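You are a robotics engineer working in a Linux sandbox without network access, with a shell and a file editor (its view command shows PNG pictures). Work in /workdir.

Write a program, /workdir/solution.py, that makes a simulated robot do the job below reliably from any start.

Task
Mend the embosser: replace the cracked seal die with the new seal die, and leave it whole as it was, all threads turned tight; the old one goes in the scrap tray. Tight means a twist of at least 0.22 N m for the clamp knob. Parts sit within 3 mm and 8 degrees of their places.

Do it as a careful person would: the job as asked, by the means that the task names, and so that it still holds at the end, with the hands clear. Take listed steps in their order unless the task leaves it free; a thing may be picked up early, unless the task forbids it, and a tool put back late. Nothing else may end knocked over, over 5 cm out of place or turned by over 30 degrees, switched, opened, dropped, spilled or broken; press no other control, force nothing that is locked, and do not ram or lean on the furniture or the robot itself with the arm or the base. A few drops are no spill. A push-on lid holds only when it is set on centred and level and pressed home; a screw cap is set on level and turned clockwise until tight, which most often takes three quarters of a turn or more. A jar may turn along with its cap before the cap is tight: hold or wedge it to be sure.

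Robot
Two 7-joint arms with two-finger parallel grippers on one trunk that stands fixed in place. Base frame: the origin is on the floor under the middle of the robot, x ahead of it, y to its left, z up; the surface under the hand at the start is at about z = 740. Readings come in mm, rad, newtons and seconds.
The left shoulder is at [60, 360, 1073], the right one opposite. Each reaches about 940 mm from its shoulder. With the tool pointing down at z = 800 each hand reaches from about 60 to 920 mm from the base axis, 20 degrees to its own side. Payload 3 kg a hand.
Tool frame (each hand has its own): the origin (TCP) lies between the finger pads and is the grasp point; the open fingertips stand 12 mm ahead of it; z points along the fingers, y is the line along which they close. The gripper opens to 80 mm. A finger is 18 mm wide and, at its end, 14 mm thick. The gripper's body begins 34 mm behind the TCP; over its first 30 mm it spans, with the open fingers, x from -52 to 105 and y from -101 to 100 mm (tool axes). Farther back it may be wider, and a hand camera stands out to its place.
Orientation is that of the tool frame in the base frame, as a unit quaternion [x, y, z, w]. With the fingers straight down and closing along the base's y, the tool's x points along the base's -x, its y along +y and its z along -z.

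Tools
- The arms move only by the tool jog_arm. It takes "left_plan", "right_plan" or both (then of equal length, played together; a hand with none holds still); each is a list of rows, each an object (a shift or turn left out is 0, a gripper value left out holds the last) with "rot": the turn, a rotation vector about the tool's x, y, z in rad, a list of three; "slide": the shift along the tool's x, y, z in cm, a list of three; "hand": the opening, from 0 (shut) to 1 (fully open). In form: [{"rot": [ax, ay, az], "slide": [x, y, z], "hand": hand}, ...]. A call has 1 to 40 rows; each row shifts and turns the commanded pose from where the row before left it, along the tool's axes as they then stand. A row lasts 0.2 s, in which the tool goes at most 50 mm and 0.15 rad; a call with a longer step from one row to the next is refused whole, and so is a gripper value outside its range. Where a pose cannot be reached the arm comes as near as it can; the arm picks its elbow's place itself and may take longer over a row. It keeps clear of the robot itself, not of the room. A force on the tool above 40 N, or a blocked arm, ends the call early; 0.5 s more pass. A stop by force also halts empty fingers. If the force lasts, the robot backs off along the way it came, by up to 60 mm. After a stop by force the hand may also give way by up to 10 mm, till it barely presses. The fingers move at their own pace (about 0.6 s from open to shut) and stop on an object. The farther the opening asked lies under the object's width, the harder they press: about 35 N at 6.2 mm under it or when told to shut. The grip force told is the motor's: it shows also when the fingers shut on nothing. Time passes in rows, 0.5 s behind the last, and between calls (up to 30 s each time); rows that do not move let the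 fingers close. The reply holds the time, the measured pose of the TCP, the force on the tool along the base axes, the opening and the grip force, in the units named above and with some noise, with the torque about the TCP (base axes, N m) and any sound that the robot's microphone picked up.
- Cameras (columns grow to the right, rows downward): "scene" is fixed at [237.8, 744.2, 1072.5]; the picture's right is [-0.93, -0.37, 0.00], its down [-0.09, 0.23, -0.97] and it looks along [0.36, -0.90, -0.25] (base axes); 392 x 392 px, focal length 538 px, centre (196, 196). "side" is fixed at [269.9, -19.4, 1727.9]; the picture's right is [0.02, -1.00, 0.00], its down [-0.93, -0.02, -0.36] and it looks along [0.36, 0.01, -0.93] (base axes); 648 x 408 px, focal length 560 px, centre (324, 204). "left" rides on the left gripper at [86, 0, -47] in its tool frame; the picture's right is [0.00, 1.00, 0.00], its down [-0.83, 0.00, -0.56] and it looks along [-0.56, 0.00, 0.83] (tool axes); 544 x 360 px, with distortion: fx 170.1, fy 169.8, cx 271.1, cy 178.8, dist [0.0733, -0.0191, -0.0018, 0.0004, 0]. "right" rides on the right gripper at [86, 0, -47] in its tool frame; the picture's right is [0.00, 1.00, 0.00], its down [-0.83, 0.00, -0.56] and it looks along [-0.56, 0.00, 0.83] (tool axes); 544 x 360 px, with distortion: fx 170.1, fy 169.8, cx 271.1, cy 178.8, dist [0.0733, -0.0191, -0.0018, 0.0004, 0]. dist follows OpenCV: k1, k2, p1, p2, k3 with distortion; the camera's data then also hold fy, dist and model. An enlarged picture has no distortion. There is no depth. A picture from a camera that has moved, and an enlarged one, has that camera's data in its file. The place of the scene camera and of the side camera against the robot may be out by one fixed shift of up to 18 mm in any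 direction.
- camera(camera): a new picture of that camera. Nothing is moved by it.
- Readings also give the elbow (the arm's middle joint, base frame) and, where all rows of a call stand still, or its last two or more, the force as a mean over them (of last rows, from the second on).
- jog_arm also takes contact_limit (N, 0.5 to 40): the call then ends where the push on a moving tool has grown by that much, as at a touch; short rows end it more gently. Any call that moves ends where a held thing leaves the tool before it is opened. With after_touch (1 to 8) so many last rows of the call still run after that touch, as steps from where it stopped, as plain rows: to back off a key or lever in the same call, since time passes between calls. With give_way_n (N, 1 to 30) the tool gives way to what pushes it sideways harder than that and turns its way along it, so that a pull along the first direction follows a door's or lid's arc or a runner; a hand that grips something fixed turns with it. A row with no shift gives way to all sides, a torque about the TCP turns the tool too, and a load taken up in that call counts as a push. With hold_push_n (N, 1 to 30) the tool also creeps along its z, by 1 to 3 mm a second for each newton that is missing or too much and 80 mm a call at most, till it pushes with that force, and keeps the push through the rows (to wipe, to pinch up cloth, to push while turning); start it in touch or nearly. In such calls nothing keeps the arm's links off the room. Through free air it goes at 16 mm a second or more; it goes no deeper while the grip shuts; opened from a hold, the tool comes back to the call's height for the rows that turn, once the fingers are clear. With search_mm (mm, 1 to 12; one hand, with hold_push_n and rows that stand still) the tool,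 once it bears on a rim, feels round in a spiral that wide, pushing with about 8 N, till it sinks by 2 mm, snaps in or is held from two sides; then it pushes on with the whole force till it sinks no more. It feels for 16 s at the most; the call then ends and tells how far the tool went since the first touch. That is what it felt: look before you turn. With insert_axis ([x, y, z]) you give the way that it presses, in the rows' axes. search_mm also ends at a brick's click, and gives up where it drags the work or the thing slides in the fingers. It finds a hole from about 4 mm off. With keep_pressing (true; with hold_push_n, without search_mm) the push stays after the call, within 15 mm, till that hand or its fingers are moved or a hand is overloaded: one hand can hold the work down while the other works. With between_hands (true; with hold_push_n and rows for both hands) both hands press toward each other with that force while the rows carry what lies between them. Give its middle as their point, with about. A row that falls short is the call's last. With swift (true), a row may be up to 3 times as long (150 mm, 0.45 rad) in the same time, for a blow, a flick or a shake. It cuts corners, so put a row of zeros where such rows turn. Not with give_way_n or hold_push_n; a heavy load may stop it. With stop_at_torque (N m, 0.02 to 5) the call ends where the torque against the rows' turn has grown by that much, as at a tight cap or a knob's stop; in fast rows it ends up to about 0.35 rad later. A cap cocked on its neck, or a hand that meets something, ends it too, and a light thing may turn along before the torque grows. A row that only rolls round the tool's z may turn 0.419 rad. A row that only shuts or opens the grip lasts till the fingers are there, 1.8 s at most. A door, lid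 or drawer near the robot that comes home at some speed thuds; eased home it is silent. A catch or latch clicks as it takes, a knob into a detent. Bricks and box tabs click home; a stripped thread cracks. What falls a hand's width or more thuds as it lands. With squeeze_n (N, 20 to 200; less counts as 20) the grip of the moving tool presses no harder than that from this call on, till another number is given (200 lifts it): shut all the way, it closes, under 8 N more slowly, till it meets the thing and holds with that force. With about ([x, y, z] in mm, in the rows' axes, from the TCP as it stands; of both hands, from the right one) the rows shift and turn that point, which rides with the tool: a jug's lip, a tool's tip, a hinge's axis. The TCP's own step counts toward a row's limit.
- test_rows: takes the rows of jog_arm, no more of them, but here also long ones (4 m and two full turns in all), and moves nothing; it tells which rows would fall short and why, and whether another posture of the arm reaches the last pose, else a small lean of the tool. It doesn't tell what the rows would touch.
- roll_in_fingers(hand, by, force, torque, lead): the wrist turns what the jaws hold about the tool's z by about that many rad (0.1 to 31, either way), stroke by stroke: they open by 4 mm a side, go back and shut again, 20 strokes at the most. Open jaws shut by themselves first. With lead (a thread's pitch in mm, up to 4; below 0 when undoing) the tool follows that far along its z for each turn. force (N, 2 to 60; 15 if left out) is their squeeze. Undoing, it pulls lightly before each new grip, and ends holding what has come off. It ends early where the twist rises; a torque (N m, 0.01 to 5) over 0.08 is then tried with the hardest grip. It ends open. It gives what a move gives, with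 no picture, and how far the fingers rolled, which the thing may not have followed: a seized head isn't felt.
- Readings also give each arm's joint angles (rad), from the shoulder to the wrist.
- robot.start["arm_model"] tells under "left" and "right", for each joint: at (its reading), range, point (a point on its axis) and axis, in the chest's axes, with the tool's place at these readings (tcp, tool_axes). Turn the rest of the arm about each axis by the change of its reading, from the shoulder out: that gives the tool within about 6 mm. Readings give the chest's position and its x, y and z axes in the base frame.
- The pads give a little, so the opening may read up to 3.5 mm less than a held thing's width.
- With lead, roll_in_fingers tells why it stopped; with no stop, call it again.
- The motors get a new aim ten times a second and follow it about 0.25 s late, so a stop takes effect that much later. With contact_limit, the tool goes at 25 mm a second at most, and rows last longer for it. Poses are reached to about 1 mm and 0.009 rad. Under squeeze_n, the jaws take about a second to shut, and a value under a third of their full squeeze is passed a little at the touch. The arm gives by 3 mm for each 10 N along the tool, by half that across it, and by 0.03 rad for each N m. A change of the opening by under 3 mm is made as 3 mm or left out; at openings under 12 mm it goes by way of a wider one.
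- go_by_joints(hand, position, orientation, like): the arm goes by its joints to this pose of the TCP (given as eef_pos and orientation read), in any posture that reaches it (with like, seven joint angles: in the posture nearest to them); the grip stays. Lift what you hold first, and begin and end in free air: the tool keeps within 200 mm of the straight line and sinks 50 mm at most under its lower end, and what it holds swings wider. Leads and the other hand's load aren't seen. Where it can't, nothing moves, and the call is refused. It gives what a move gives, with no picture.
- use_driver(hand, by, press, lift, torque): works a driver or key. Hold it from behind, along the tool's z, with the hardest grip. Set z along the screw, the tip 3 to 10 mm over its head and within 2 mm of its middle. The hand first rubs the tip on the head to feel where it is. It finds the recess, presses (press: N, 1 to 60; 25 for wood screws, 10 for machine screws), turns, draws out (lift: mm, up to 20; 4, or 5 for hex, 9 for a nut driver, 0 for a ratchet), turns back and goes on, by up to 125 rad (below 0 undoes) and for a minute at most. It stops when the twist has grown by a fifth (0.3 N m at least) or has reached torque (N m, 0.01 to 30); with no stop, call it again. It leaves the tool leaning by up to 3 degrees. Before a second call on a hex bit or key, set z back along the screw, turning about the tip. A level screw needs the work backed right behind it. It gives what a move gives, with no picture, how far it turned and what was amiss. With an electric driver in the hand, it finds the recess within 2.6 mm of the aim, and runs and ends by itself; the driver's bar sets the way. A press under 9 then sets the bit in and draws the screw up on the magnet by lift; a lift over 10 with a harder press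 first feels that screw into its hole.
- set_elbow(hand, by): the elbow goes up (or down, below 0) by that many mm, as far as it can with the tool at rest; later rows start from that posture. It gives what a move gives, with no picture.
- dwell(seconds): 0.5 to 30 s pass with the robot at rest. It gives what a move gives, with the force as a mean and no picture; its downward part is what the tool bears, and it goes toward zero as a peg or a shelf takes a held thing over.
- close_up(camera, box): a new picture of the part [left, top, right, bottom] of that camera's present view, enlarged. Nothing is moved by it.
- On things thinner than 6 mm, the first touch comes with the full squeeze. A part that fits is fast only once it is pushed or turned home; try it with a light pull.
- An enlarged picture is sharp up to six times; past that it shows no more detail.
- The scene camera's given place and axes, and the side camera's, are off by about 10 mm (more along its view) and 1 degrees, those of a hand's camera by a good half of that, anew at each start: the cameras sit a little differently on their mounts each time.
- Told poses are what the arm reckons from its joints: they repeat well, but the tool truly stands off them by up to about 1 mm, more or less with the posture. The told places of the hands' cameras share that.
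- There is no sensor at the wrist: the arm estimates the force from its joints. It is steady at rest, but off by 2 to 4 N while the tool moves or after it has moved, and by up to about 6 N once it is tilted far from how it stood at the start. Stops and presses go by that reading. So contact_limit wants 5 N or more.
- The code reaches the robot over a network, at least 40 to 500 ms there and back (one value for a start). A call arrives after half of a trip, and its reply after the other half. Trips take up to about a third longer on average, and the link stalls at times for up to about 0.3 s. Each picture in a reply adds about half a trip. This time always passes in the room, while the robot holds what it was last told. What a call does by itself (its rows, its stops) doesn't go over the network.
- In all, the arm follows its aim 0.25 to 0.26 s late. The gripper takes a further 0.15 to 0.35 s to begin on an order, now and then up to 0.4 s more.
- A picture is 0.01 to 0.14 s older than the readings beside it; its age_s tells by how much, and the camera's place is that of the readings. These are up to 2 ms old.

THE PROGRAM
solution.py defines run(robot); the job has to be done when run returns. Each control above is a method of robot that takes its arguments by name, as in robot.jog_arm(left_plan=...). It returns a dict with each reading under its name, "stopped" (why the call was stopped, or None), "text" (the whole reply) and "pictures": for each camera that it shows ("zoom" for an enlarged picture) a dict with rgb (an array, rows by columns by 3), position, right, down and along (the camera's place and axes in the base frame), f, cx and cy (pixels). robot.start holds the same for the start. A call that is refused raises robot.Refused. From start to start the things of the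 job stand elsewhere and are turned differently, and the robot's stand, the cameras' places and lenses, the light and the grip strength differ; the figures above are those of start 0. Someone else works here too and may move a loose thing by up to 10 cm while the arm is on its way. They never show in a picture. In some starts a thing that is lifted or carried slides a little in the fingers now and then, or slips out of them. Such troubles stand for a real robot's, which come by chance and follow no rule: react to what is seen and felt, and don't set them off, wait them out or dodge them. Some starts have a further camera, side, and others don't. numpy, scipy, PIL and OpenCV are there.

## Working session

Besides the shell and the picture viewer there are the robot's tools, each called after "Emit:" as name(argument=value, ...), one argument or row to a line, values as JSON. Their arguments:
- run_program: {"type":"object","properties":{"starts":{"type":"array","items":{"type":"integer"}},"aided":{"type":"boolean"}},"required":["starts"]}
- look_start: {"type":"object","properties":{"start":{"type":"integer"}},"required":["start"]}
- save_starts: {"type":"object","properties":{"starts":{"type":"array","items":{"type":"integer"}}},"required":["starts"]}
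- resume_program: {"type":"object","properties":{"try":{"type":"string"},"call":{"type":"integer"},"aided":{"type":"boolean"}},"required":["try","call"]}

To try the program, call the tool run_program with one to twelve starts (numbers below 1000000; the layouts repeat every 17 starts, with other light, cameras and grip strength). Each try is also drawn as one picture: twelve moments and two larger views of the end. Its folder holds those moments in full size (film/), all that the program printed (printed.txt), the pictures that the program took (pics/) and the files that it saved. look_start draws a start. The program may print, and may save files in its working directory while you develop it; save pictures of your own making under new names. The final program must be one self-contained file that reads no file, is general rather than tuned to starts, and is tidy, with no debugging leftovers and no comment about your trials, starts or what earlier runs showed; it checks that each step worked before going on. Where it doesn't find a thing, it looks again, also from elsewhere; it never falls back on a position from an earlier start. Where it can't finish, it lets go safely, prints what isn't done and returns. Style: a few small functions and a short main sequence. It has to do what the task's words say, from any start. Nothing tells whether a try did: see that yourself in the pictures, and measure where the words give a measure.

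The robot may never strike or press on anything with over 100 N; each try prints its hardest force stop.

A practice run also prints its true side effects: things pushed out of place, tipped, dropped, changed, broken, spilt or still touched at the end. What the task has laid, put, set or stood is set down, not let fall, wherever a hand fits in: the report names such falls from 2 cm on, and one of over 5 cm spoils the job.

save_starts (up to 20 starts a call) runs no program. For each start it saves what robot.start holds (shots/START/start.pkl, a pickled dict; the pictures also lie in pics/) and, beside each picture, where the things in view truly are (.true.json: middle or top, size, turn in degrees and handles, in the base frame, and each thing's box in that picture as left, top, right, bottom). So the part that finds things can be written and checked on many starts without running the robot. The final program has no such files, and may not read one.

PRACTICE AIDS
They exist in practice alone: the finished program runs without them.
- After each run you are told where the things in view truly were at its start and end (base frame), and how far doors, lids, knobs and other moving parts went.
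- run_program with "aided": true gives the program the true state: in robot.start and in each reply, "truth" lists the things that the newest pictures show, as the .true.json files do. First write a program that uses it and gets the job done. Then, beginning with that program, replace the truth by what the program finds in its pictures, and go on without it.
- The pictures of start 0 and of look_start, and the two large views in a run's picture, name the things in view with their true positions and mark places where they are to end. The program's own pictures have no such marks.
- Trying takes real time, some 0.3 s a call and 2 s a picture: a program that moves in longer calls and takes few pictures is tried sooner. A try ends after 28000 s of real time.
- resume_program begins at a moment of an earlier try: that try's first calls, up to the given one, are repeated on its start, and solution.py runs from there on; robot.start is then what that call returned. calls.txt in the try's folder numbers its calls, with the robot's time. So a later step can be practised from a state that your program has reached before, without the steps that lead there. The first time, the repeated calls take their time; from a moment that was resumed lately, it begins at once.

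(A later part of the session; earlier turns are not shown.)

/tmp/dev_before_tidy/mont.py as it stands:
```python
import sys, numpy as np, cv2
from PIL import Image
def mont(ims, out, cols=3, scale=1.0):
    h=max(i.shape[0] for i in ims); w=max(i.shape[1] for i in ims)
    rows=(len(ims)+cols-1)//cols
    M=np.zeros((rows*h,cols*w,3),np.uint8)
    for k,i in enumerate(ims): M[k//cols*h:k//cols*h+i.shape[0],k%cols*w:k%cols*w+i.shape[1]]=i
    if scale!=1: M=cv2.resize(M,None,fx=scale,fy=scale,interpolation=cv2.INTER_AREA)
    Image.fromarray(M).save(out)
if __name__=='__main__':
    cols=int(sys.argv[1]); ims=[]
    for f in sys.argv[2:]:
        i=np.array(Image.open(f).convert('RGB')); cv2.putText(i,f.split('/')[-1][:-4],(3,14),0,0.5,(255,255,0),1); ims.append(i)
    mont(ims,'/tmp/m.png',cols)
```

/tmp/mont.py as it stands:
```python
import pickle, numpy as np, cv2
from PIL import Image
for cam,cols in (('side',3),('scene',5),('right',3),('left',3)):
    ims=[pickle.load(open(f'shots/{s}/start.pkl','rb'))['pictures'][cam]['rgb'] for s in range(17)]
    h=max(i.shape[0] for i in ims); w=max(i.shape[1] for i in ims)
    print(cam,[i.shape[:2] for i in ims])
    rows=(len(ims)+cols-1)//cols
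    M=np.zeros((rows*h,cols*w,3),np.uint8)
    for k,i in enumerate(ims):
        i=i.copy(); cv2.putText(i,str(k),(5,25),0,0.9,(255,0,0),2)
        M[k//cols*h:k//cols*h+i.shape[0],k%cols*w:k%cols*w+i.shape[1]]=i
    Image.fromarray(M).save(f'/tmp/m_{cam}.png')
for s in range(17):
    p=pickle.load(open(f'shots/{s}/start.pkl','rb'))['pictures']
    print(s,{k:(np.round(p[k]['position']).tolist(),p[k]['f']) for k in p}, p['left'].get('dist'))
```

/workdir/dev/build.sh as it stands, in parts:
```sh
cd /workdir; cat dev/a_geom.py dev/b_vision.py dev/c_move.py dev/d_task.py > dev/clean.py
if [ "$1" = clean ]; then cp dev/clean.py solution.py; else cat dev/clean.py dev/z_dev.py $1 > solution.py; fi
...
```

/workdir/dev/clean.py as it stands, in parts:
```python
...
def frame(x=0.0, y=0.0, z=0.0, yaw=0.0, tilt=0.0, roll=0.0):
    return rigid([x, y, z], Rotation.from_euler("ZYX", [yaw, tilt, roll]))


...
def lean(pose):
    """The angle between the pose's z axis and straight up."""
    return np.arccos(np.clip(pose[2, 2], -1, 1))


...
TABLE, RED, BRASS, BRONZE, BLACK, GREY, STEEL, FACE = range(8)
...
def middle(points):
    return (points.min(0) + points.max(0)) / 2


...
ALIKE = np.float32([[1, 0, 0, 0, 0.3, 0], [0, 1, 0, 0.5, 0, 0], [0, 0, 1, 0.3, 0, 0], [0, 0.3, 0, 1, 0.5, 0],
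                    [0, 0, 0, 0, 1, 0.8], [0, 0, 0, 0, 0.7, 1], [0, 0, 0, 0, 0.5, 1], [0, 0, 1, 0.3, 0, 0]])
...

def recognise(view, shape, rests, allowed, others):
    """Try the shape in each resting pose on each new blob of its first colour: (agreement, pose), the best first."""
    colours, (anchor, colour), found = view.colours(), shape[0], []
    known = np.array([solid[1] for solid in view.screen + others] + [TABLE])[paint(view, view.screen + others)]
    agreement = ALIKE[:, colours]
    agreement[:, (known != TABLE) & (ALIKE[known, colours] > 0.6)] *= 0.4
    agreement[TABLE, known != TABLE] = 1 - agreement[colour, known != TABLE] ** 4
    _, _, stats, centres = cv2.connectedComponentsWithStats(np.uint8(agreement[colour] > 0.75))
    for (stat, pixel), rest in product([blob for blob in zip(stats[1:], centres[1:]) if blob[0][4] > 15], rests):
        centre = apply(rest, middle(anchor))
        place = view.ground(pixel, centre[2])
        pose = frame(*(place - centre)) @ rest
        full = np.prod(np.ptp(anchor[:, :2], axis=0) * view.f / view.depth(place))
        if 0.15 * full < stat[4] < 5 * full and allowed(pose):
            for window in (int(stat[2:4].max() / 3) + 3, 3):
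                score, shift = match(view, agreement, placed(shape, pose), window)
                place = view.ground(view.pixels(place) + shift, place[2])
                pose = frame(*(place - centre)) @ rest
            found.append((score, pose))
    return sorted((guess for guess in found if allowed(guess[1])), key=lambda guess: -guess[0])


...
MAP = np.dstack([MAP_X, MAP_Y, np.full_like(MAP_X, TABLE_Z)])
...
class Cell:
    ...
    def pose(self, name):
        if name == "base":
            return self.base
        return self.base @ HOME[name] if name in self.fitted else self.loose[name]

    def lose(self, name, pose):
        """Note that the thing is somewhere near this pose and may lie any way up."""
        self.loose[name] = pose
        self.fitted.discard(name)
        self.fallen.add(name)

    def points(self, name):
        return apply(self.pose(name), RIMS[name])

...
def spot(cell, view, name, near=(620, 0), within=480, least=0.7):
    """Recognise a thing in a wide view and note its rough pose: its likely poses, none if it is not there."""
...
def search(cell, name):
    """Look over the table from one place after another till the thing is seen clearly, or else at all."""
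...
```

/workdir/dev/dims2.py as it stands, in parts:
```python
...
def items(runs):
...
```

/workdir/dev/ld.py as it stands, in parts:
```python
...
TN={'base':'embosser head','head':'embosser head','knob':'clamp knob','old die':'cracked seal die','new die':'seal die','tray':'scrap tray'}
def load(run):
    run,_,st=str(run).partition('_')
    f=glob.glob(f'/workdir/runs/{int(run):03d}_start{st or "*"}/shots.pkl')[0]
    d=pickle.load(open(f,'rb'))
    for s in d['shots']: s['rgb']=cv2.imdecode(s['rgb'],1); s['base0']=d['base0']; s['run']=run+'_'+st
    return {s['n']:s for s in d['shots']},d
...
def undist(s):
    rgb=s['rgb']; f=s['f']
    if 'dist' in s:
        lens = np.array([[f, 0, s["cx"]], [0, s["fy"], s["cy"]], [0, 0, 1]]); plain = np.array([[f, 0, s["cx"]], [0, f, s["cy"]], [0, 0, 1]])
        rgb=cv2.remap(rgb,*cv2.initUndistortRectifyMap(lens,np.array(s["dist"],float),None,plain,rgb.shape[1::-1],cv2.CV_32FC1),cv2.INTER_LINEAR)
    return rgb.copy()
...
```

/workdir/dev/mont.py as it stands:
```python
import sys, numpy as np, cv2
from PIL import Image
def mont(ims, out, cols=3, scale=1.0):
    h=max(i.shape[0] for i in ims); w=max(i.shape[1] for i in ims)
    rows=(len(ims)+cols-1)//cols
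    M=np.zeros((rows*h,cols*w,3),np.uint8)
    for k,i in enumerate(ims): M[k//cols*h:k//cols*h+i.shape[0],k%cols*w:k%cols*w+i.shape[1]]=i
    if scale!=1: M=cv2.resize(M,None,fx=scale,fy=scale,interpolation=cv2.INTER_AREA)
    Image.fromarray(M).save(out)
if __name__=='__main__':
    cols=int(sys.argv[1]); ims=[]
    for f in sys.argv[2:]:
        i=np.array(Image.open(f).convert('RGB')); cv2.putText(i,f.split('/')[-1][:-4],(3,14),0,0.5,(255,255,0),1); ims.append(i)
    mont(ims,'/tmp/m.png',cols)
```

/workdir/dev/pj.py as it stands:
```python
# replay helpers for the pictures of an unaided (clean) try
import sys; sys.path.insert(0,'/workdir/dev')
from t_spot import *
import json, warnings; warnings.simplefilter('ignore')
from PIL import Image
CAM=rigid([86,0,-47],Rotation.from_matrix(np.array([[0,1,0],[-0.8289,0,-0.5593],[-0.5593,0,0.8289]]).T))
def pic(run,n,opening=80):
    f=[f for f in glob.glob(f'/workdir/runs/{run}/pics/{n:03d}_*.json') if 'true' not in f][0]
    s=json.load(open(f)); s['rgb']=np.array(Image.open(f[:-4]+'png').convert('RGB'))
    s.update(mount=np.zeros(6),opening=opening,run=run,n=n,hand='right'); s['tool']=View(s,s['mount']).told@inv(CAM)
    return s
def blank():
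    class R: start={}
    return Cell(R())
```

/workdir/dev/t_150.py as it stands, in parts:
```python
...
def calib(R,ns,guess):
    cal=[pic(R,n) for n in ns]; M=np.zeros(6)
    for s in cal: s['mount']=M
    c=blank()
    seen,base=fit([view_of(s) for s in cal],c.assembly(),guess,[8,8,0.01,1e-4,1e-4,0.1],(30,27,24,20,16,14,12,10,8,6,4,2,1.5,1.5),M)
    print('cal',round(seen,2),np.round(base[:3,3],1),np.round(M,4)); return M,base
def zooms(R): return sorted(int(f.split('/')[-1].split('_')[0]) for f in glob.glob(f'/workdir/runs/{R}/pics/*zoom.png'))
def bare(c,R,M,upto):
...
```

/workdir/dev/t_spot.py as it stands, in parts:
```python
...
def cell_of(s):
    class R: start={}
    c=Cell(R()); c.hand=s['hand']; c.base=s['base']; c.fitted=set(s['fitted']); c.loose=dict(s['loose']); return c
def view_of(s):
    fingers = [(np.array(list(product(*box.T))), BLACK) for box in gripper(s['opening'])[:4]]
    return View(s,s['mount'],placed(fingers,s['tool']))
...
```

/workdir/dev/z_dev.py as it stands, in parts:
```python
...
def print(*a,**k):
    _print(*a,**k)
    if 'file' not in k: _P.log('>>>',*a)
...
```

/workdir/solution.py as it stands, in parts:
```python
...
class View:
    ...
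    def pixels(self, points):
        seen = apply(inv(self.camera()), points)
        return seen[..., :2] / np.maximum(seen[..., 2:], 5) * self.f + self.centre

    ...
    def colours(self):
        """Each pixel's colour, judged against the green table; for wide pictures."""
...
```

Emit:
run_program(
  starts=[184,185,186,187,188,189,190,191,192,193,194,195],
)

```text
start 184: the program ran to its end; ended at 577 s after 156 calls; force stops 0; side effects: none; picture: runs/054_start184/film.png
truly, at the start (base frame, mm): seal die middle [517.0, -133.0, 748.0], turned 104.0 degrees; embosser head middle [630.0, 0.0, 806.0], turned -90.0 degrees; clamp knob middle [670.0, 0.0, 842.0], turned -90.0 degrees; cracked seal die middle [592.0, 0.0, 768.0], turned -90.0 degrees; scrap tray top [625.0, 280.0, 744.0], turned -90.0 degrees; embosser plunger middle [590.0, 0.0, 815.0], slid to -0.0 (shut 0.0, open 4.0); scrap tray middle [625.0, 280.0, 754.0], turned -90.0 degrees
truly, at the end (base frame, mm): seal die middle [593.0, 0.0, 768.0], turned -91.0 degrees; embosser head middle [630.0, 0.0, 806.0], turned -90.0 degrees; clamp knob middle [670.0, 0.0, 842.0], turned 13.0 degrees; cracked seal die middle [630.0, 278.0, 752.0], turned -119.0 degrees; scrap tray top [625.0, 280.0, 744.0], turned -90.0 degrees; scrap tray middle [625.0, 280.0, 754.0], turned -90.0 degrees
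truly, parts that move: embosser plunger slides from 0 (shut) to 4 (open) mm: -0 at the start, -0 to -0 on the way, -0 at the end
Trying again: the knob has been moved
The embosser is mended.

start 185: the program ran to its end; ended at 630 s after 146 calls; force stops 0; side effects: none; picture: runs/054_start185/film.png
truly, at the start (base frame, mm): seal die middle [729.0, -302.0, 748.0], turned -66.0 degrees; embosser head middle [630.0, -50.0, 806.0], turned -90.0 degrees; clamp knob middle [670.0, -50.0, 842.0], turned -90.0 degrees; cracked seal die middle [592.0, -50.0, 768.0], turned -90.0 degrees; scrap tray top [625.0, 230.0, 744.0], turned -90.0 degrees; scrap tray middle [625.0, 230.0, 754.0], turned -90.0 degrees; embosser plunger middle [590.0, -50.0, 815.0], slid to -0.0 (shut 0.0, open 4.0)
truly, at the end (base frame, mm): seal die middle [593.0, -50.0, 768.0], turned -91.0 degrees; embosser head middle [630.0, -50.0, 806.0], turned -90.0 degrees; clamp knob middle [670.0, -50.0, 842.0], turned -34.0 degrees; cracked seal die middle [623.0, 228.0, 752.0], turned 121.0 degrees; scrap tray top [625.0, 230.0, 744.0], turned -90.0 degrees; scrap tray middle [625.0, 230.0, 754.0], turned -90.0 degrees
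truly, parts that move: embosser plunger slides from 0 (shut) to 4 (open) mm: -0 at the start, -0 to -0 on the way, -0 at the end
The embosser is mended.

start 186: the program ran to its end; ended at 587 s after 147 calls; force stops 0; side effects: none; picture: runs/054_start186/film.png
truly, at the start (base frame, mm): seal die middle [546.0, -77.0, 748.0], turned 130.0 degrees; embosser head middle [630.0, 50.0, 806.0], turned -90.0 degrees; clamp knob middle [670.0, 50.0, 842.0], turned -90.0 degrees; cracked seal die middle [592.0, 50.0, 768.0], turned -90.0 degrees; scrap tray top [625.0, 330.0, 744.0], turned -90.0 degrees; scrap tray middle [625.0, 330.0, 754.0], turned -90.0 degrees; embosser plunger middle [590.0, 50.0, 815.0], slid to -0.0 (shut 0.0, open 4.0)
truly, at the end (base frame, mm): seal die middle [593.0, 50.0, 768.0], turned -93.0 degrees; embosser head middle [630.0, 50.0, 806.0], turned -90.0 degrees; clamp knob middle [670.0, 50.0, 842.0], turned -124.0 degrees; cracked seal die middle [628.0, 331.0, 752.0], turned -60.0 degrees; scrap tray top [625.0, 330.0, 744.0], turned -90.0 degrees; scrap tray middle [625.0, 330.0, 754.0], turned -90.0 degrees
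truly, parts that move: embosser plunger slides from 0 (shut) to 4 (open) mm: -0 at the start, -0 to -0 on the way, -0 at the end
The embosser is mended.

start 187: the program ran to its end; ended at 586 s after 155 calls; force stops 0; side effects: none; picture: runs/054_start187/film.png
truly, at the start (base frame, mm): seal die middle [587.0, -179.0, 748.0], turned 122.0 degrees; embosser head middle [630.0, -50.0, 806.0], turned -90.0 degrees; clamp knob middle [670.0, -50.0, 842.0], turned -90.0 degrees; cracked seal die middle [592.0, -50.0, 768.0], turned -90.0 degrees; scrap tray top [625.0, 230.0, 744.0], turned -90.0 degrees; embosser plunger middle [590.0, -50.0, 815.0], slid to -0.0 (shut 0.0, open 4.0); scrap tray middle [625.0, 230.0, 754.0], turned -90.0 degrees
truly, at the end (base frame, mm): seal die middle [593.0, -50.0, 768.0], turned -90.0 degrees; embosser head middle [630.0, -51.0, 806.0], turned -90.0 degrees; clamp knob middle [670.0, -50.0, 842.0], turned -144.0 degrees; cracked seal die middle [628.0, 229.0, 752.0], turned -121.0 degrees; scrap tray top [625.0, 230.0, 744.0], turned -90.0 degrees; scrap tray middle [625.0, 230.0, 754.0], turned -90.0 degrees
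truly, parts that move: embosser plunger slides from 0 (shut) to 4 (open) mm: -0 at the start, -0 to -0 on the way, -0 at the end
Trying again: the new die has been moved
The embosser is mended.

start 188: the program ran to its end; ended at 595 s after 167 calls; force stops 0; side effects: none; picture: runs/054_start188/film.png
truly, at the start (base frame, mm): seal die middle [793.0, -17.0, 748.0], turned 139.0 degrees; embosser head middle [680.0, -50.0, 806.0], turned -90.0 degrees; clamp knob middle [720.0, -50.0, 842.0], turned -90.0 degrees; cracked seal die middle [642.0, -50.0, 768.0], turned -90.0 degrees; scrap tray top [675.0, 230.0, 744.0], turned -90.0 degrees; embosser plunger middle [640.0, -50.0, 815.0], slid to -0.0 (shut 0.0, open 4.0); scrap tray middle [675.0, 230.0, 754.0], turned -90.0 degrees
truly, at the end (base frame, mm): seal die middle [643.0, -50.0, 768.0], turned -91.0 degrees; embosser head middle [680.0, -50.0, 806.0], turned -90.0 degrees; clamp knob middle [720.0, -50.0, 842.0], turned -37.0 degrees; cracked seal die middle [674.0, 229.0, 752.0], turned 120.0 degrees; scrap tray top [675.0, 230.0, 744.0], turned -90.0 degrees; scrap tray middle [675.0, 230.0, 754.0], turned -90.0 degrees
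truly, parts that move: embosser plunger slides from 0 (shut) to 4 (open) mm: -0 at the start, -0 to -0 on the way, -0 at the end
The embosser is mended.

start 189: the program ran to its end; ended at 577 s after 134 calls; force stops 0; side effects: none; picture: runs/054_start189/film.png
truly, at the start (base frame, mm): seal die middle [666.0, 124.0, 748.0], turned 116.0 degrees; embosser head middle [730.0, 0.0, 806.0], turned -90.0 degrees; clamp knob middle [770.0, 0.0, 842.0], turned -90.0 degrees; cracked seal die middle [692.0, 0.0, 768.0], turned -90.0 degrees; scrap tray top [725.0, 280.0, 744.0], turned -90.0 degrees; embosser plunger middle [690.0, 0.0, 815.0], slid to -0.0 (shut 0.0, open 4.0); scrap tray middle [725.0, 280.0, 754.0], turned -90.0 degrees
truly, at the end (base frame, mm): seal die middle [693.0, 0.0, 768.0], turned -94.0 degrees; embosser head middle [730.0, 0.0, 806.0], turned -90.0 degrees; clamp knob middle [770.0, 0.0, 842.0], turned 79.0 degrees; cracked seal die middle [728.0, 279.0, 752.0], turned -120.0 degrees; scrap tray top [725.0, 280.0, 744.0], turned -90.0 degrees; scrap tray middle [725.0, 280.0, 754.0], turned -90.0 degrees
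truly, parts that move: embosser plunger slides from 0 (shut) to 4 (open) mm: -0 at the start, -0 to -0 on the way, -0 at the end
The embosser is mended.

start 190: the program ran to its end; ended at 533 s after 130 calls; force stops 0; side effects: none; picture: runs/054_start190/film.png
truly, at the start (base frame, mm): seal die middle [613.0, 100.0, 748.0], turned -98.0 degrees; embosser head middle [680.0, 0.0, 806.0], turned -90.0 degrees; clamp knob middle [720.0, 0.0, 842.0], turned -90.0 degrees; cracked seal die middle [642.0, 0.0, 768.0], turned -90.0 degrees; scrap tray top [675.0, 280.0, 744.0], turned -90.0 degrees; embosser plunger middle [640.0, 0.0, 815.0], slid to -0.0 (shut 0.0, open 4.0); scrap tray middle [675.0, 280.0, 754.0], turned -90.0 degrees; leaflet middle [907.0, -1.0, 873.0], turned -97.0 degrees
truly, at the end (base frame, mm): seal die middle [613.0, 100.0, 748.0], turned -98.0 degrees; embosser head middle [680.0, 0.0, 806.0], turned -90.0 degrees; clamp knob middle [783.0, -88.0, 758.0], turned -8.0 degrees; cracked seal die middle [642.0, 0.0, 768.0], turned -90.0 degrees; scrap tray top [675.0, 280.0, 744.0], turned -90.0 degrees; scrap tray middle [675.0, 280.0, 754.0], turned -90.0 degrees
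truly, parts that move: embosser plunger slides from 0 (shut) to 4 (open) mm: -0 at the start, -0 to -0 on the way, -0 at the end
Trying again: the knob slipped out of the fingers
Stopped: the knob could not be found. Not done: knob to the table, head to the table, old die to the tray, new die to the embosser, head to the embosser, knob to the embosser

start 191: the program ran to its end; ended at 536 s after 135 calls; force stops 0; side effects: none; picture: runs/054_start191/film.png
truly, at the start (base frame, mm): seal die middle [690.0, -242.0, 748.0], turned 44.0 degrees; embosser head middle [630.0, -150.0, 806.0], turned -90.0 degrees; clamp knob middle [670.0, -150.0, 842.0], turned -90.0 degrees; cracked seal die middle [592.0, -150.0, 768.0], turned -90.0 degrees; scrap tray top [625.0, 130.0, 744.0], turned -90.0 degrees; scrap tray middle [625.0, 130.0, 754.0], turned -90.0 degrees; embosser plunger middle [590.0, -150.0, 815.0], slid to -0.0 (shut 0.0, open 4.0)
truly, at the end (base frame, mm): seal die middle [593.0, -150.0, 768.0], turned -90.0 degrees; embosser head middle [630.0, -150.0, 806.0], turned -90.0 degrees; clamp knob middle [670.0, -150.0, 842.0], turned 144.0 degrees; cracked seal die middle [623.0, 133.0, 752.0], turned 60.0 degrees; scrap tray top [625.0, 130.0, 744.0], turned -90.0 degrees; embosser plunger middle [590.0, -150.0, 815.0], slid to -0.0 (shut 0.0, open 4.0); scrap tray middle [625.0, 130.0, 754.0], turned -90.0 degrees
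truly, parts that move: embosser plunger slides from 0 (shut) to 4 (open) mm: -0 at the start, -0 to -0 on the way, -0 at the end
The embosser is mended.

start 192: the program ran to its end; ended at 617 s after 148 calls; force stops 0; side effects: none; picture: runs/054_start192/film.png
truly, at the start (base frame, mm): seal die middle [669.0, 90.0, 748.0], turned -71.0 degrees; embosser head middle [680.0, -50.0, 806.0], turned -90.0 degrees; clamp knob middle [720.0, -50.0, 842.0], turned -90.0 degrees; cracked seal die middle [642.0, -50.0, 768.0], turned -90.0 degrees; scrap tray top [675.0, 230.0, 744.0], turned -90.0 degrees; embosser plunger middle [640.0, -50.0, 815.0], slid to -0.0 (shut 0.0, open 4.0); scrap tray middle [675.0, 230.0, 754.0], turned -90.0 degrees
truly, at the end (base frame, mm): seal die middle [643.0, -50.0, 768.0], turned -93.0 degrees; embosser head middle [680.0, -50.0, 806.0], turned -90.0 degrees; clamp knob middle [720.0, -50.0, 842.0], turned 149.0 degrees; cracked seal die middle [674.0, 229.0, 752.0], turned 119.0 degrees; scrap tray top [675.0, 230.0, 744.0], turned -90.0 degrees; scrap tray middle [675.0, 230.0, 754.0], turned -90.0 degrees
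truly, parts that move: embosser plunger slides from 0 (shut) to 4 (open) mm: -0 at the start, -0 to -0 on the way, -0 at the end
The embosser is mended.

start 193: the program ran to its end; ended at 569 s after 146 calls; force stops 0; side effects: none; picture: runs/054_start193/film.png
truly, at the start (base frame, mm): seal die middle [713.0, -168.0, 748.0], turned -12.0 degrees; embosser head middle [730.0, -50.0, 806.0], turned -90.0 degrees; clamp knob middle [770.0, -50.0, 842.0], turned -90.0 degrees; cracked seal die middle [692.0, -50.0, 768.0], turned -90.0 degrees; scrap tray top [725.0, 230.0, 744.0], turned -90.0 degrees; embosser plunger middle [690.0, -50.0, 815.0], slid to -0.0 (shut 0.0, open 4.0); scrap tray middle [725.0, 230.0, 754.0], turned -90.0 degrees
truly, at the end (base frame, mm): seal die middle [692.0, -50.0, 768.0], turned -90.0 degrees; embosser head middle [730.0, -50.0, 806.0], turned -90.0 degrees; clamp knob middle [770.0, -50.0, 842.0], turned 80.0 degrees; cracked seal die middle [727.0, 229.0, 752.0], turned -120.0 degrees; scrap tray top [725.0, 230.0, 744.0], turned -90.0 degrees; scrap tray middle [725.0, 230.0, 754.0], turned -90.0 degrees
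truly, parts that move: embosser plunger slides from 0 (shut) to 4 (open) mm: -0 at the start, -0 to -0 on the way, -0 at the end
The embosser is mended.

start 194: the program ran to its end; ended at 646 s after 164 calls; force stops 0; side effects: none; picture: runs/054_start194/film.png
truly, at the start (base frame, mm): seal die middle [766.0, -252.0, 748.0], turned 53.0 degrees; embosser head middle [730.0, -50.0, 806.0], turned -90.0 degrees; clamp knob middle [770.0, -50.0, 842.0], turned -90.0 degrees; cracked seal die middle [692.0, -50.0, 768.0], turned -90.0 degrees; scrap tray top [725.0, 230.0, 744.0], turned -90.0 degrees; scrap tray middle [725.0, 230.0, 754.0], turned -90.0 degrees; embosser plunger middle [690.0, -50.0, 815.0], slid to -0.0 (shut 0.0, open 4.0)
truly, at the end (base frame, mm): seal die middle [693.0, -50.0, 768.0], turned -91.0 degrees; embosser head middle [730.0, -50.0, 806.0], turned -90.0 degrees; clamp knob middle [770.0, -50.0, 842.0], turned 99.0 degrees; cracked seal die middle [728.0, 229.0, 752.0], turned -120.0 degrees; scrap tray top [725.0, 230.0, 744.0], turned -90.0 degrees; scrap tray middle [725.0, 230.0, 754.0], turned -90.0 degrees
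truly, parts that move: embosser plunger slides from 0 (shut) to 4 (open) mm: -0 at the start, -0 to -0 on the way, -0 at the end
Trying again: the head has been moved
The embosser is mended.

start 195: the program ran to its end; ended at 584 s after 146 calls; force stops 0; side effects: none; picture: runs/054_start195/film.png
truly, at the start (base frame, mm): seal die middle [588.0, -164.0, 748.0], turned -10.0 degrees; embosser head middle [580.0, -50.0, 806.0], turned -90.0 degrees; clamp knob middle [620.0, -50.0, 842.0], turned -90.0 degrees; cracked seal die middle [542.0, -50.0, 768.0], turned -90.0 degrees; scrap tray top [575.0, 230.0, 744.0], turned -90.0 degrees; embosser plunger middle [540.0, -50.0, 815.0], slid to -0.0 (shut 0.0, open 4.0); scrap tray middle [575.0, 230.0, 754.0], turned -90.0 degrees
truly, at the end (base frame, mm): seal die middle [543.0, -49.0, 768.0], turned -92.0 degrees; embosser head middle [580.0, -50.0, 806.0], turned -90.0 degrees; clamp knob middle [620.0, -50.0, 842.0], turned 146.0 degrees; cracked seal die middle [578.0, 230.0, 752.0], turned -60.0 degrees; scrap tray top [575.0, 230.0, 744.0], turned -90.0 degrees; scrap tray middle [575.0, 230.0, 754.0], turned -90.0 degrees
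truly, parts that move: embosser plunger slides from 0 (shut) to 4 (open) mm: -0 at the start, -0 to -0 on the way, -0 at the end
The embosser is mended.
```

```bash
cd /workdir && ls runs/054_start190/pics/*.png | xargs -n1 basename | tr '\n' ' '; sed -n 18,60p runs/054_start190/calls.txt | tr '\n' ';'; cd runs/054_start190/pics; python3 /workdir/dev/mont.py 3 $(ls *.png | awk -F_ '$1>22' | head -12)
```

```text
000_left.png 000_right.png 000_scene.png 000_side.png 001_left.png 002_right.png 006_right.png 007_zoom.png 009_zoom.png 012_zoom.png 014_zoom.png 034_right.png 037_right.png 041_right.png 043_right.png 045_right.png 048_right.png 052_left.png 055_left.png 057_left.png 060_left.png 065_right.png 067_right.png 069_right.png 072_right.png 076_left.png 080_right.png 083_right.png 085_right.png 088_right.png 090_right.png 094_left.png 098_left.png 099_zoom.png 101_zoom.png 103_zoom.png 105_zoom.png 107_left.png 111_left.png 113_left.png 115_left.png 118_left.png 122_right.png 124_right.png 126_right.png 129_right.png 133_left.png 135_left.png 137_left.png 140_left.png 144_right.png 146_right.png 148_right.png 151_right.png 18 158.6 s roll_in_fingers;19 206.0 s roll_in_fingers;20 207.3 s jog_arm;21 208.6 s jog_arm;22 209.6 s jog_arm;23 211.4 s jog_arm;24 212.7 s jog_arm;25 213.5 s jog_arm;26 214.7 s jog_arm;27 214.8 s camera;28 223.8 s jog_arm;29 223.9 s camera;30 232.5 s jog_arm;31 237.9 s jog_arm;32 237.9 s camera;33 241.6 s jog_arm;34 241.7 s camera;35 247.8 s jog_arm;36 247.9 s camera;37 254.9 s jog_arm;38 255.0 s camera;39 262.2 s jog_arm;40 264.0 s jog_arm;41 266.7 s jog_arm;42 266.8 s camera;43 273.0 s jog_arm;44 273.1 s camera;45 284.1 s jog_arm;46 284.2 s camera;47 295.3 s jog_arm;48 295.4 s camera;49 307.3 s jog_arm;50 308.3 s jog_arm;51 311.0 s jog_arm;52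 311.1 s camera;53 316.0 s jog_arm;54 316.1 s camera;55 322.5 s jog_arm;56 322.6 s camera;57 329.3 s jog_arm;58 329.4 s camera;59 336.2 s jog_arm;60 337.4 s jog_arm;
```

View /tmp/m.png

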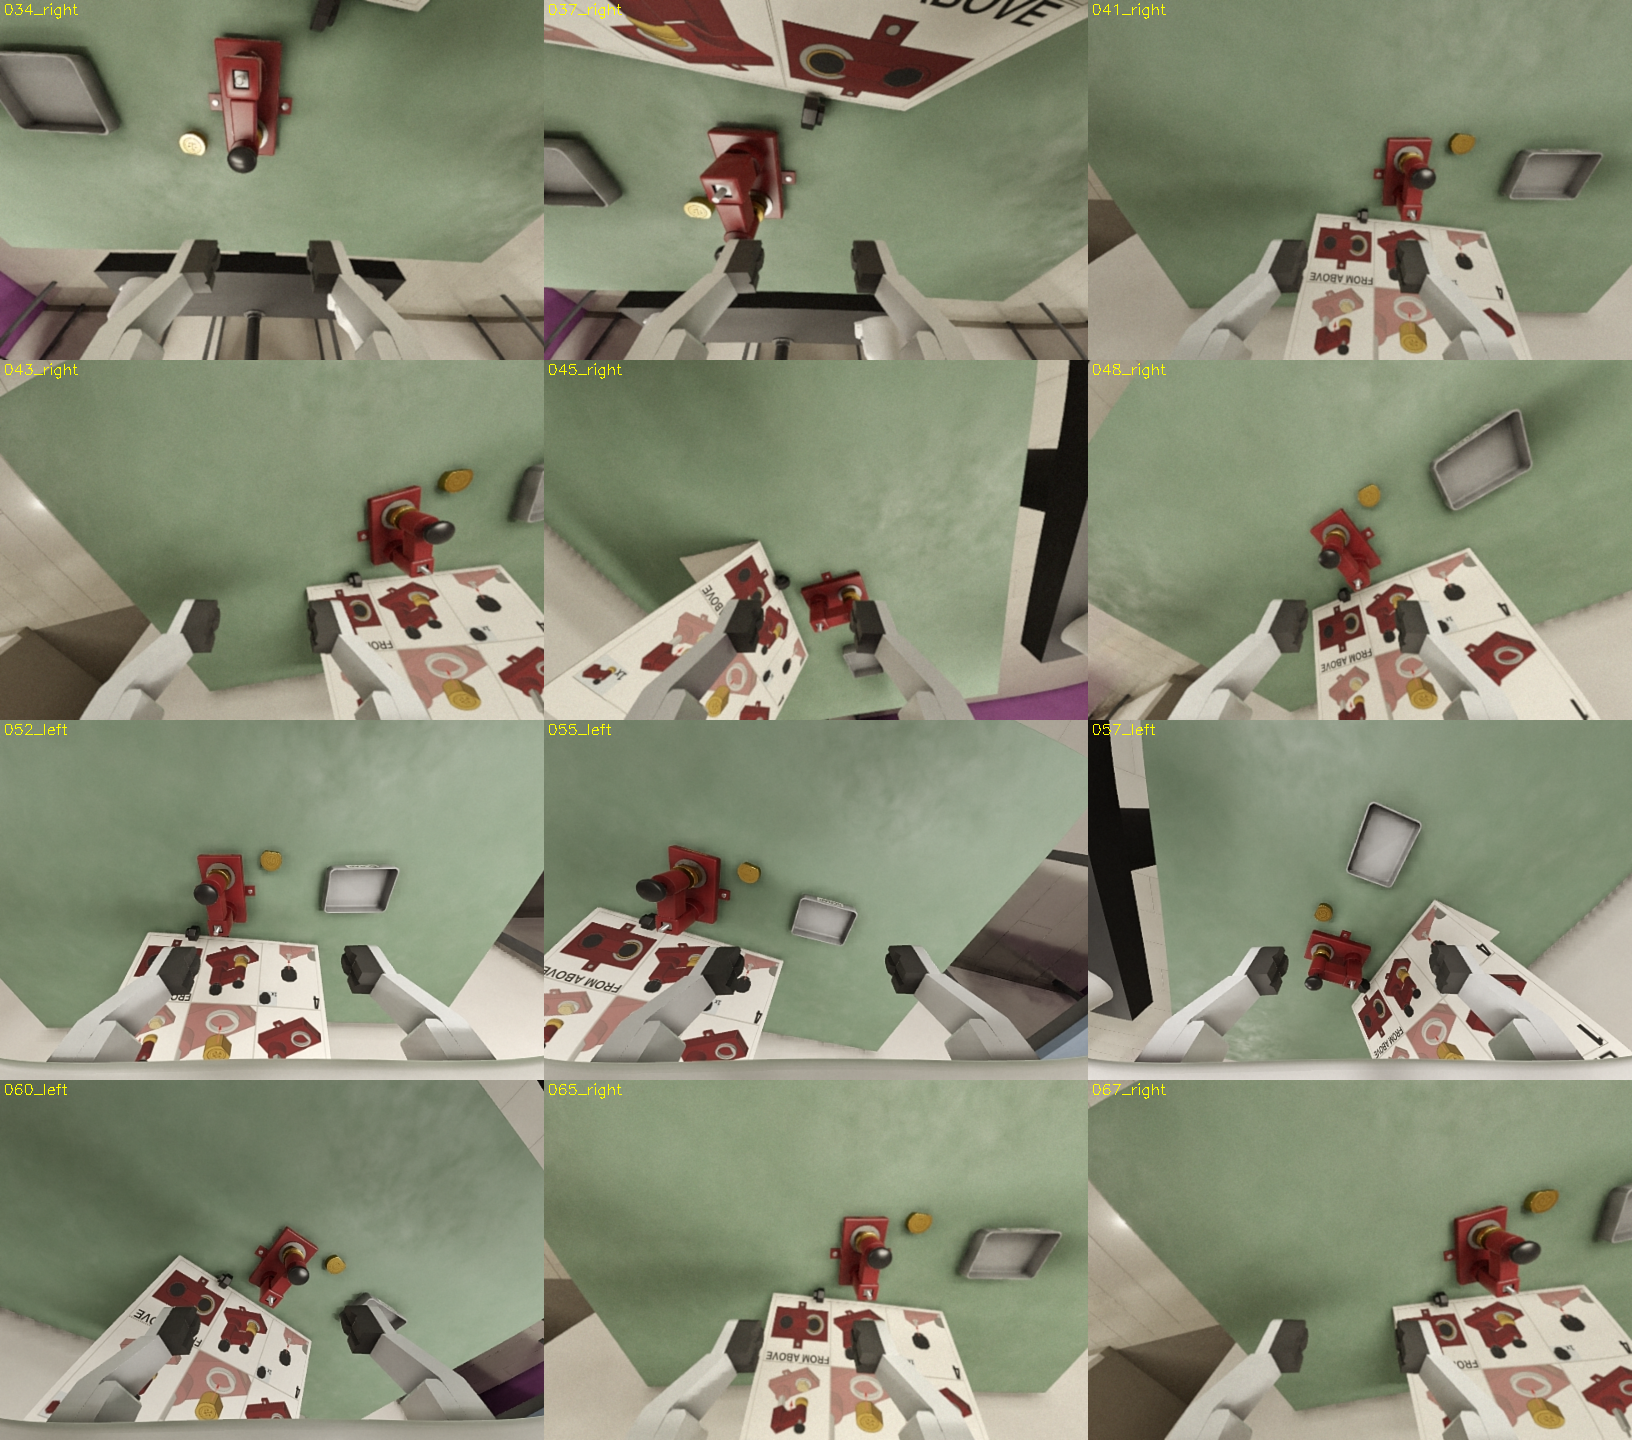

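View /workdir/runs/054_start190/film.png

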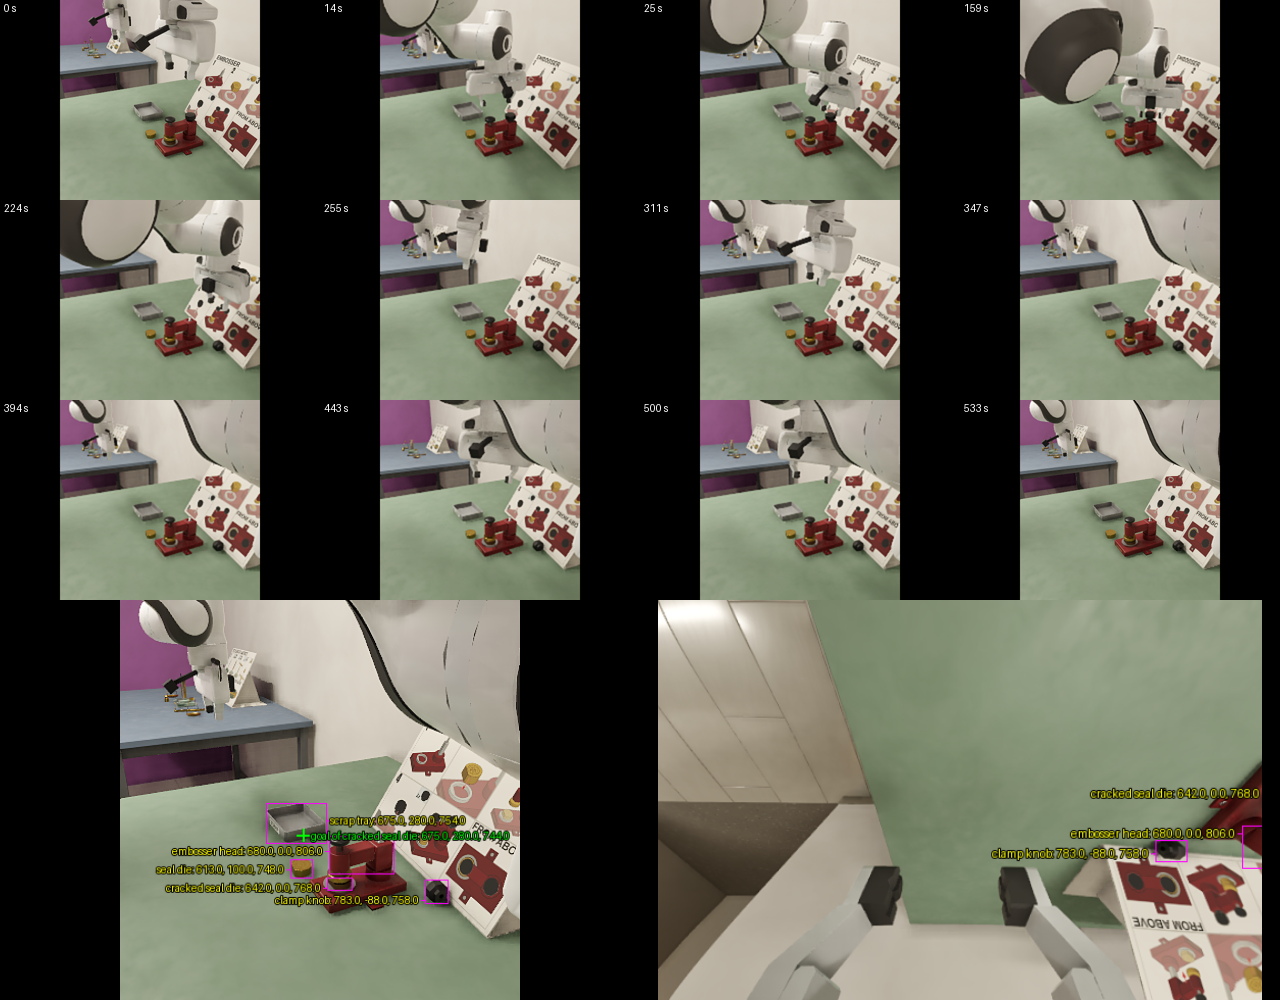

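```bash
cd /workdir && cat > dev/t_190.py <<'EOF'
from t_150 import *
R='054_start190'; M,base=calib(R,zooms(R)[:4],frame(680,0,740))
def fresh(n):
    c=blank(); c.hand='right'; c.base=base; c.fitted={'old die','head'}; c.loose={'tray':frame(675,280,740),'new die':frame(613,100,740)}
    bare(c,R,M,n); c.lose('knob',frame(720,0,830)); return c
def P(n,op=46):
    s=pic(R,n,op); s['mount']=M if glob.glob(f'/workdir/runs/{R}/pics/{n:03d}_right.png') else np.zeros(6); return s
if __name__=='__main__':
  cl=C.could_lie
  for n in (34,37,41,43,45,48,52,55,57,60):
    c=fresh(n); r,k=((np.array([783,-88])-MAP[0,0,:2])//10-5).astype(int); cnt=c.bare[r:r+11,k:k+11].sum()
    C.could_lie=cl; g=spot(c,view_of(P(n)),'knob'); a=round(last[0],2)
    c=fresh(n); C.could_lie=lambda c,p,o:norm(middle(p)[:2]-[783,-88])<50 and p[:,2].min()<745
    g2=spot(c,view_of(P(n)),'knob',least=0)
    print(n,'bare',cnt,'as is',a,len(g),'free',round(last[0],2),np.round(middle(c.points('knob'))),round(np.degrees(lean(c.pose('knob')))))
  c=fresh(60); im=np.uint8(c.bare)*255; im=cv2.cvtColor(cv2.resize(im,None,fx=8,fy=8,interpolation=0),cv2.COLOR_GRAY2BGR); cv2.circle(im,(int((-88+700)*.8+4),int((783-200)*.8+4)),14,(0,0,255),2); cv2.imwrite('/tmp/m.png',im)
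EOF
cd dev; python3 t_190.py
```

```text
cal 0.82 [679.9  -0.9 740. ] [ 4.4146e+00  3.8410e-01  7.8064e+00 -8.1000e-03 -3.2000e-03 -8.4000e-03]
34 bare 87 as is 0.79 35 free 0.79 [781. -90. 757.] 90
37 bare 88 as is 0.62 0 free 0.54 [810. -93. 757.] 90
41 bare 88 as is 0 0 free 0 [720.   0. 842.] 0
43 bare 88 as is 0.55 0 free 0 [720.   0. 842.] 0
45 bare 88 as is 0.65 0 free 0 [720.   0. 842.] 0
48 bare 88 as is 0.62 0 free 0 [720.   0. 842.] 0
52 bare 88 as is 0.74 35 free 0 [720.   0. 842.] 0
55 bare 88 as is 0.72 35 free 0 [720.   0. 842.] 0
57 bare 88 as is 0.66 0 free 0 [720.   0. 842.] 0
60 bare 88 as is 0.73 35 free 0 [720.   0. 842.] 0
```

View /tmp/m.png

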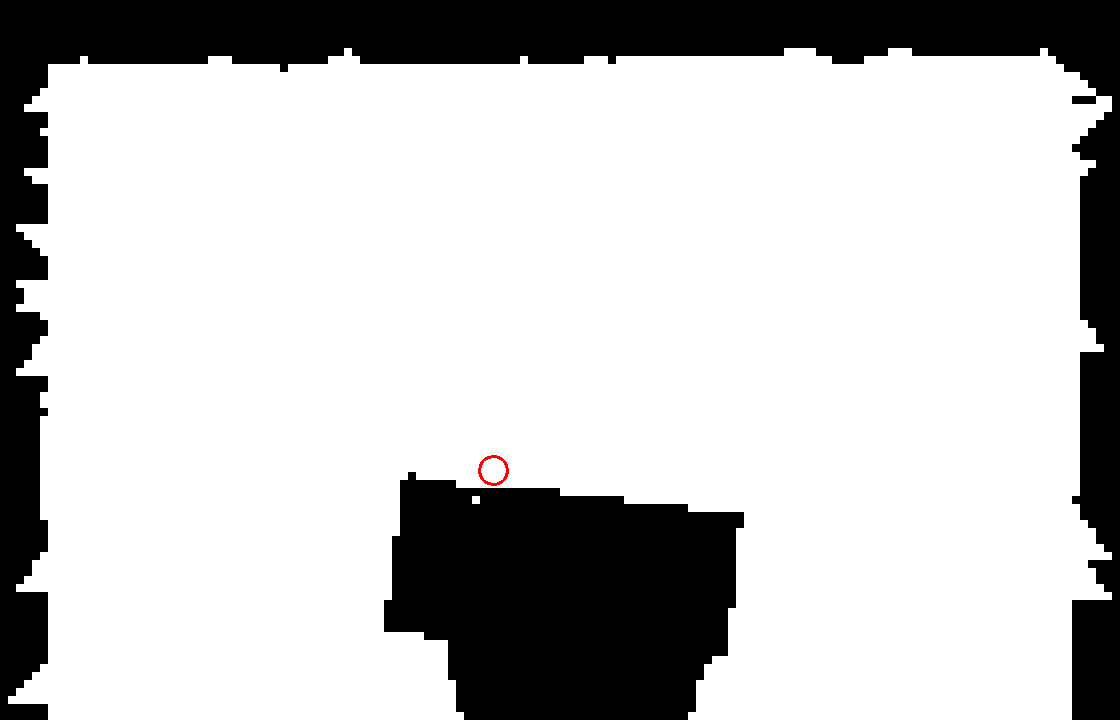

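```bash
cd /workdir/dev && cmp ../solution.py final_052.py && cat > /tmp/t.py <<'EOF'
import sys; sys.path.insert(0,'/workdir/dev')
from t_190 import *
pal=np.uint8([[0,160,0],[255,0,0],[255,255,0],[160,90,0],[0,0,0],[170,170,255]]); ims=[]
for n in (37,41,43,45,48,52,55,60):
    s=P(n); v=view_of(s); x,y=np.int32(v.pixels(np.array([783,-88,758.]))); a=undist(s); b=pal[v.colours()]
    cut=lambda i:cv2.resize(i[max(y-45,0):y+45,x-45:x+45],(270,270),interpolation=0)
    ims.append(np.hstack([cut(a),cut(b)]))
Image.fromarray(np.vstack([np.hstack(ims[i:i+2]) for i in range(0,8,2)])).save('/tmp/m.png')
EOF
python3 /tmp/t.py
```

```text
cal 0.82 [679.9  -0.9 740. ] [ 4.4146e+00  3.8410e-01  7.8064e+00 -8.1000e-03 -3.2000e-03 -8.4000e-03]
```

View /tmp/m.png

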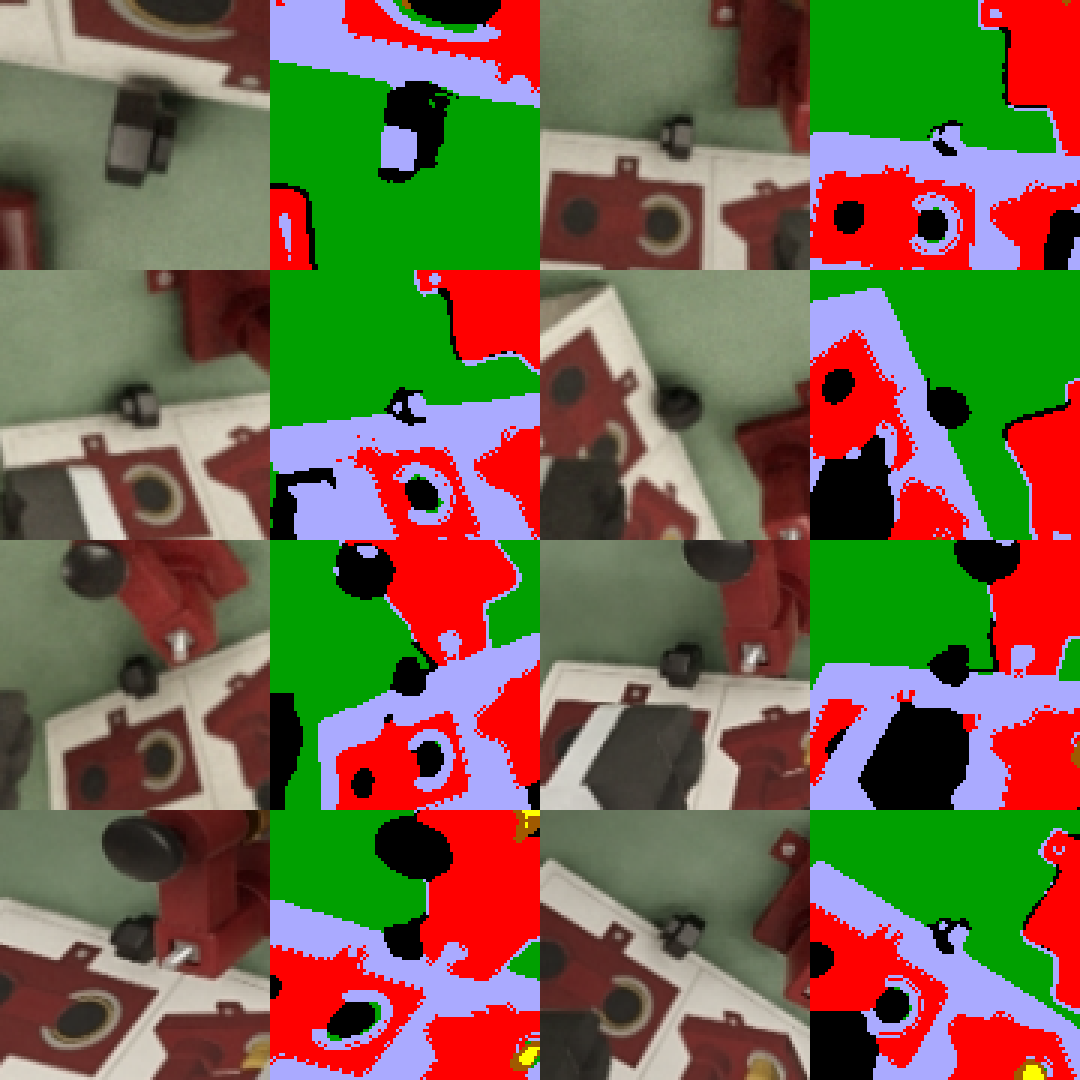

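```bash
cd /workdir && python3 - <<'EOF'
p='dev/b_vision.py'; s=open(p).read()
s=s.replace('''def recognise(view, shape, rests, allowed, others):''','''def paper(view, colours):
    """Where the picture shows something wide and white, which is not to be taken for glare on a black part."""
    white = (colours == GREY) & (view.tones[2] > np.median(view.tones[2, colours == TABLE]))
    _, labels, stats, _ = cv2.connectedComponentsWithStats(np.uint8(white))
    return white & (stats[:, 2:4].max(1) > 100)[labels]


def recognise(view, shape, rests, allowed, others):''')
s=s.replace('''    agreement = ALIKE[:, colours]
''','''    agreement = ALIKE[:, colours]
    agreement[BLACK, paper(view, colours)] = 0
''')
open(p,'w').write(s)
EOF
cat dev/a_geom.py dev/b_vision.py dev/c_move.py dev/d_task.py > dev/clean.py
cd dev; sed -i "s/C.could_lie=cl; g=spot(c,view_of(P(n)),'knob'); a=round(last\[0\],2)/C.could_lie=cl; g=spot(c,view_of(P(n)),'knob'); a=(round(last[0],2),np.round(middle(c.points('knob'))))/" t_190.py; python3 t_190.py
cat > t_reg.py <<'EOF'
# old against new recogniser on the saved wide views in which the knob or the head was looked for
import sys; sys.path.insert(0,'/workdir/dev')
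from t_spot import *
import final_052 as O, warnings; warnings.simplefilter('ignore')
_ro=O.recognise; lo=[0]
def reco(*a):
    r=_ro(*a); lo[0]=r[0][0] if r else 0; return r
O.recognise=reco
N=0; part=int(sys.argv[1])
for f in sorted(glob.glob('/workdir/runs/0[345][0158]_*/shots.pkl'))[part::2]:
    m=re.search(r'/0(\d+)_start(\d+)',f)
    if int(m[1])<35: continue
    S,d=load(m[1]+'_'+m[2])
    for n,s in S.items():
        if 'dist' not in s or s['base'] is None or n<13: continue
        for name in ('knob','head'):
            t=s['truth'].get(TN[name])
            if name not in s['loose'] or t is None or t['n']!=n or (s['fallen'] and name not in s['fallen']): continue
            v=view_of(s); px=v.pixels(np.array(t['centre']))
            if (px<15).any() or (px>[529,230]).any(): continue
            out=[]
            for mod in (O,C):
                c=cell_of(s); c.fallen=set(s['fallen']); c.bare=d['bare'].copy()
                g=mod.spot(c,v,name,t['centre'][:2],400 if name in c.fallen else 200)
                out.append((round(float((lo if mod is O else last)[0]),2),round(norm(middle(c.points(name))[:2]-t['centre'][:2])) if g else -1))
            N+=1
            if abs(out[0][0]-out[1][0])>0.02 or abs(out[0][1]-out[1][1])>4: print(s['run'],n,name,name in s['fallen'],out,flush=True)
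print('views',N)
EOF
(timeout 500 python3 t_reg.py 0 > /tmp/r0.txt 2>&1 &  timeout 500 python3 t_reg.py 1 > /tmp/r1.txt 2>&1; wait); cat /tmp/r0.txt /tmp/r1.txt
```

```text
cal 0.82 [679.9  -0.9 740. ] [ 4.4146e+00  3.8410e-01  7.8064e+00 -8.1000e-03 -3.2000e-03 -8.4000e-03]
34 bare 87 as is (0.79, array([781., -90., 757.])) 35 free 0.79 [781. -90. 757.] 90
37 bare 88 as is (0.8, array([785., -89., 757.])) 35 free 0.8 [785. -89. 757.] 90
41 bare 88 as is (0.62, array([720.,   0., 842.])) 0 free 0.61 [784. -89. 757.] 90
43 bare 88 as is (0.65, array([720.,   0., 842.])) 0 free 0.65 [784. -91. 758.] 57
45 bare 88 as is (0.8, array([783., -88., 758.])) 35 free 0.8 [783. -88. 758.] 57
48 bare 88 as is (0.63, array([720.,   0., 842.])) 0 free 0 [720.   0. 842.] 0
52 bare 88 as is (0.74, array([651., -19., 800.])) 35 free 0.71 [773. -84. 758.] 57
55 bare 88 as is (0.72, array([688., -77., 758.])) 35 free 0.62 [773. -85. 757.] 90
57 bare 88 as is (0.66, array([720.,   0., 842.])) 0 free 0.66 [784. -67. 757.] 90
60 bare 88 as is (0.84, array([742., 313., 757.])) 35 free 0.64 [771. -95. 757.] 90
Still running in the background as job /tmp/bash_jobs.1000/be890d19e0ad (pid 8927).
```

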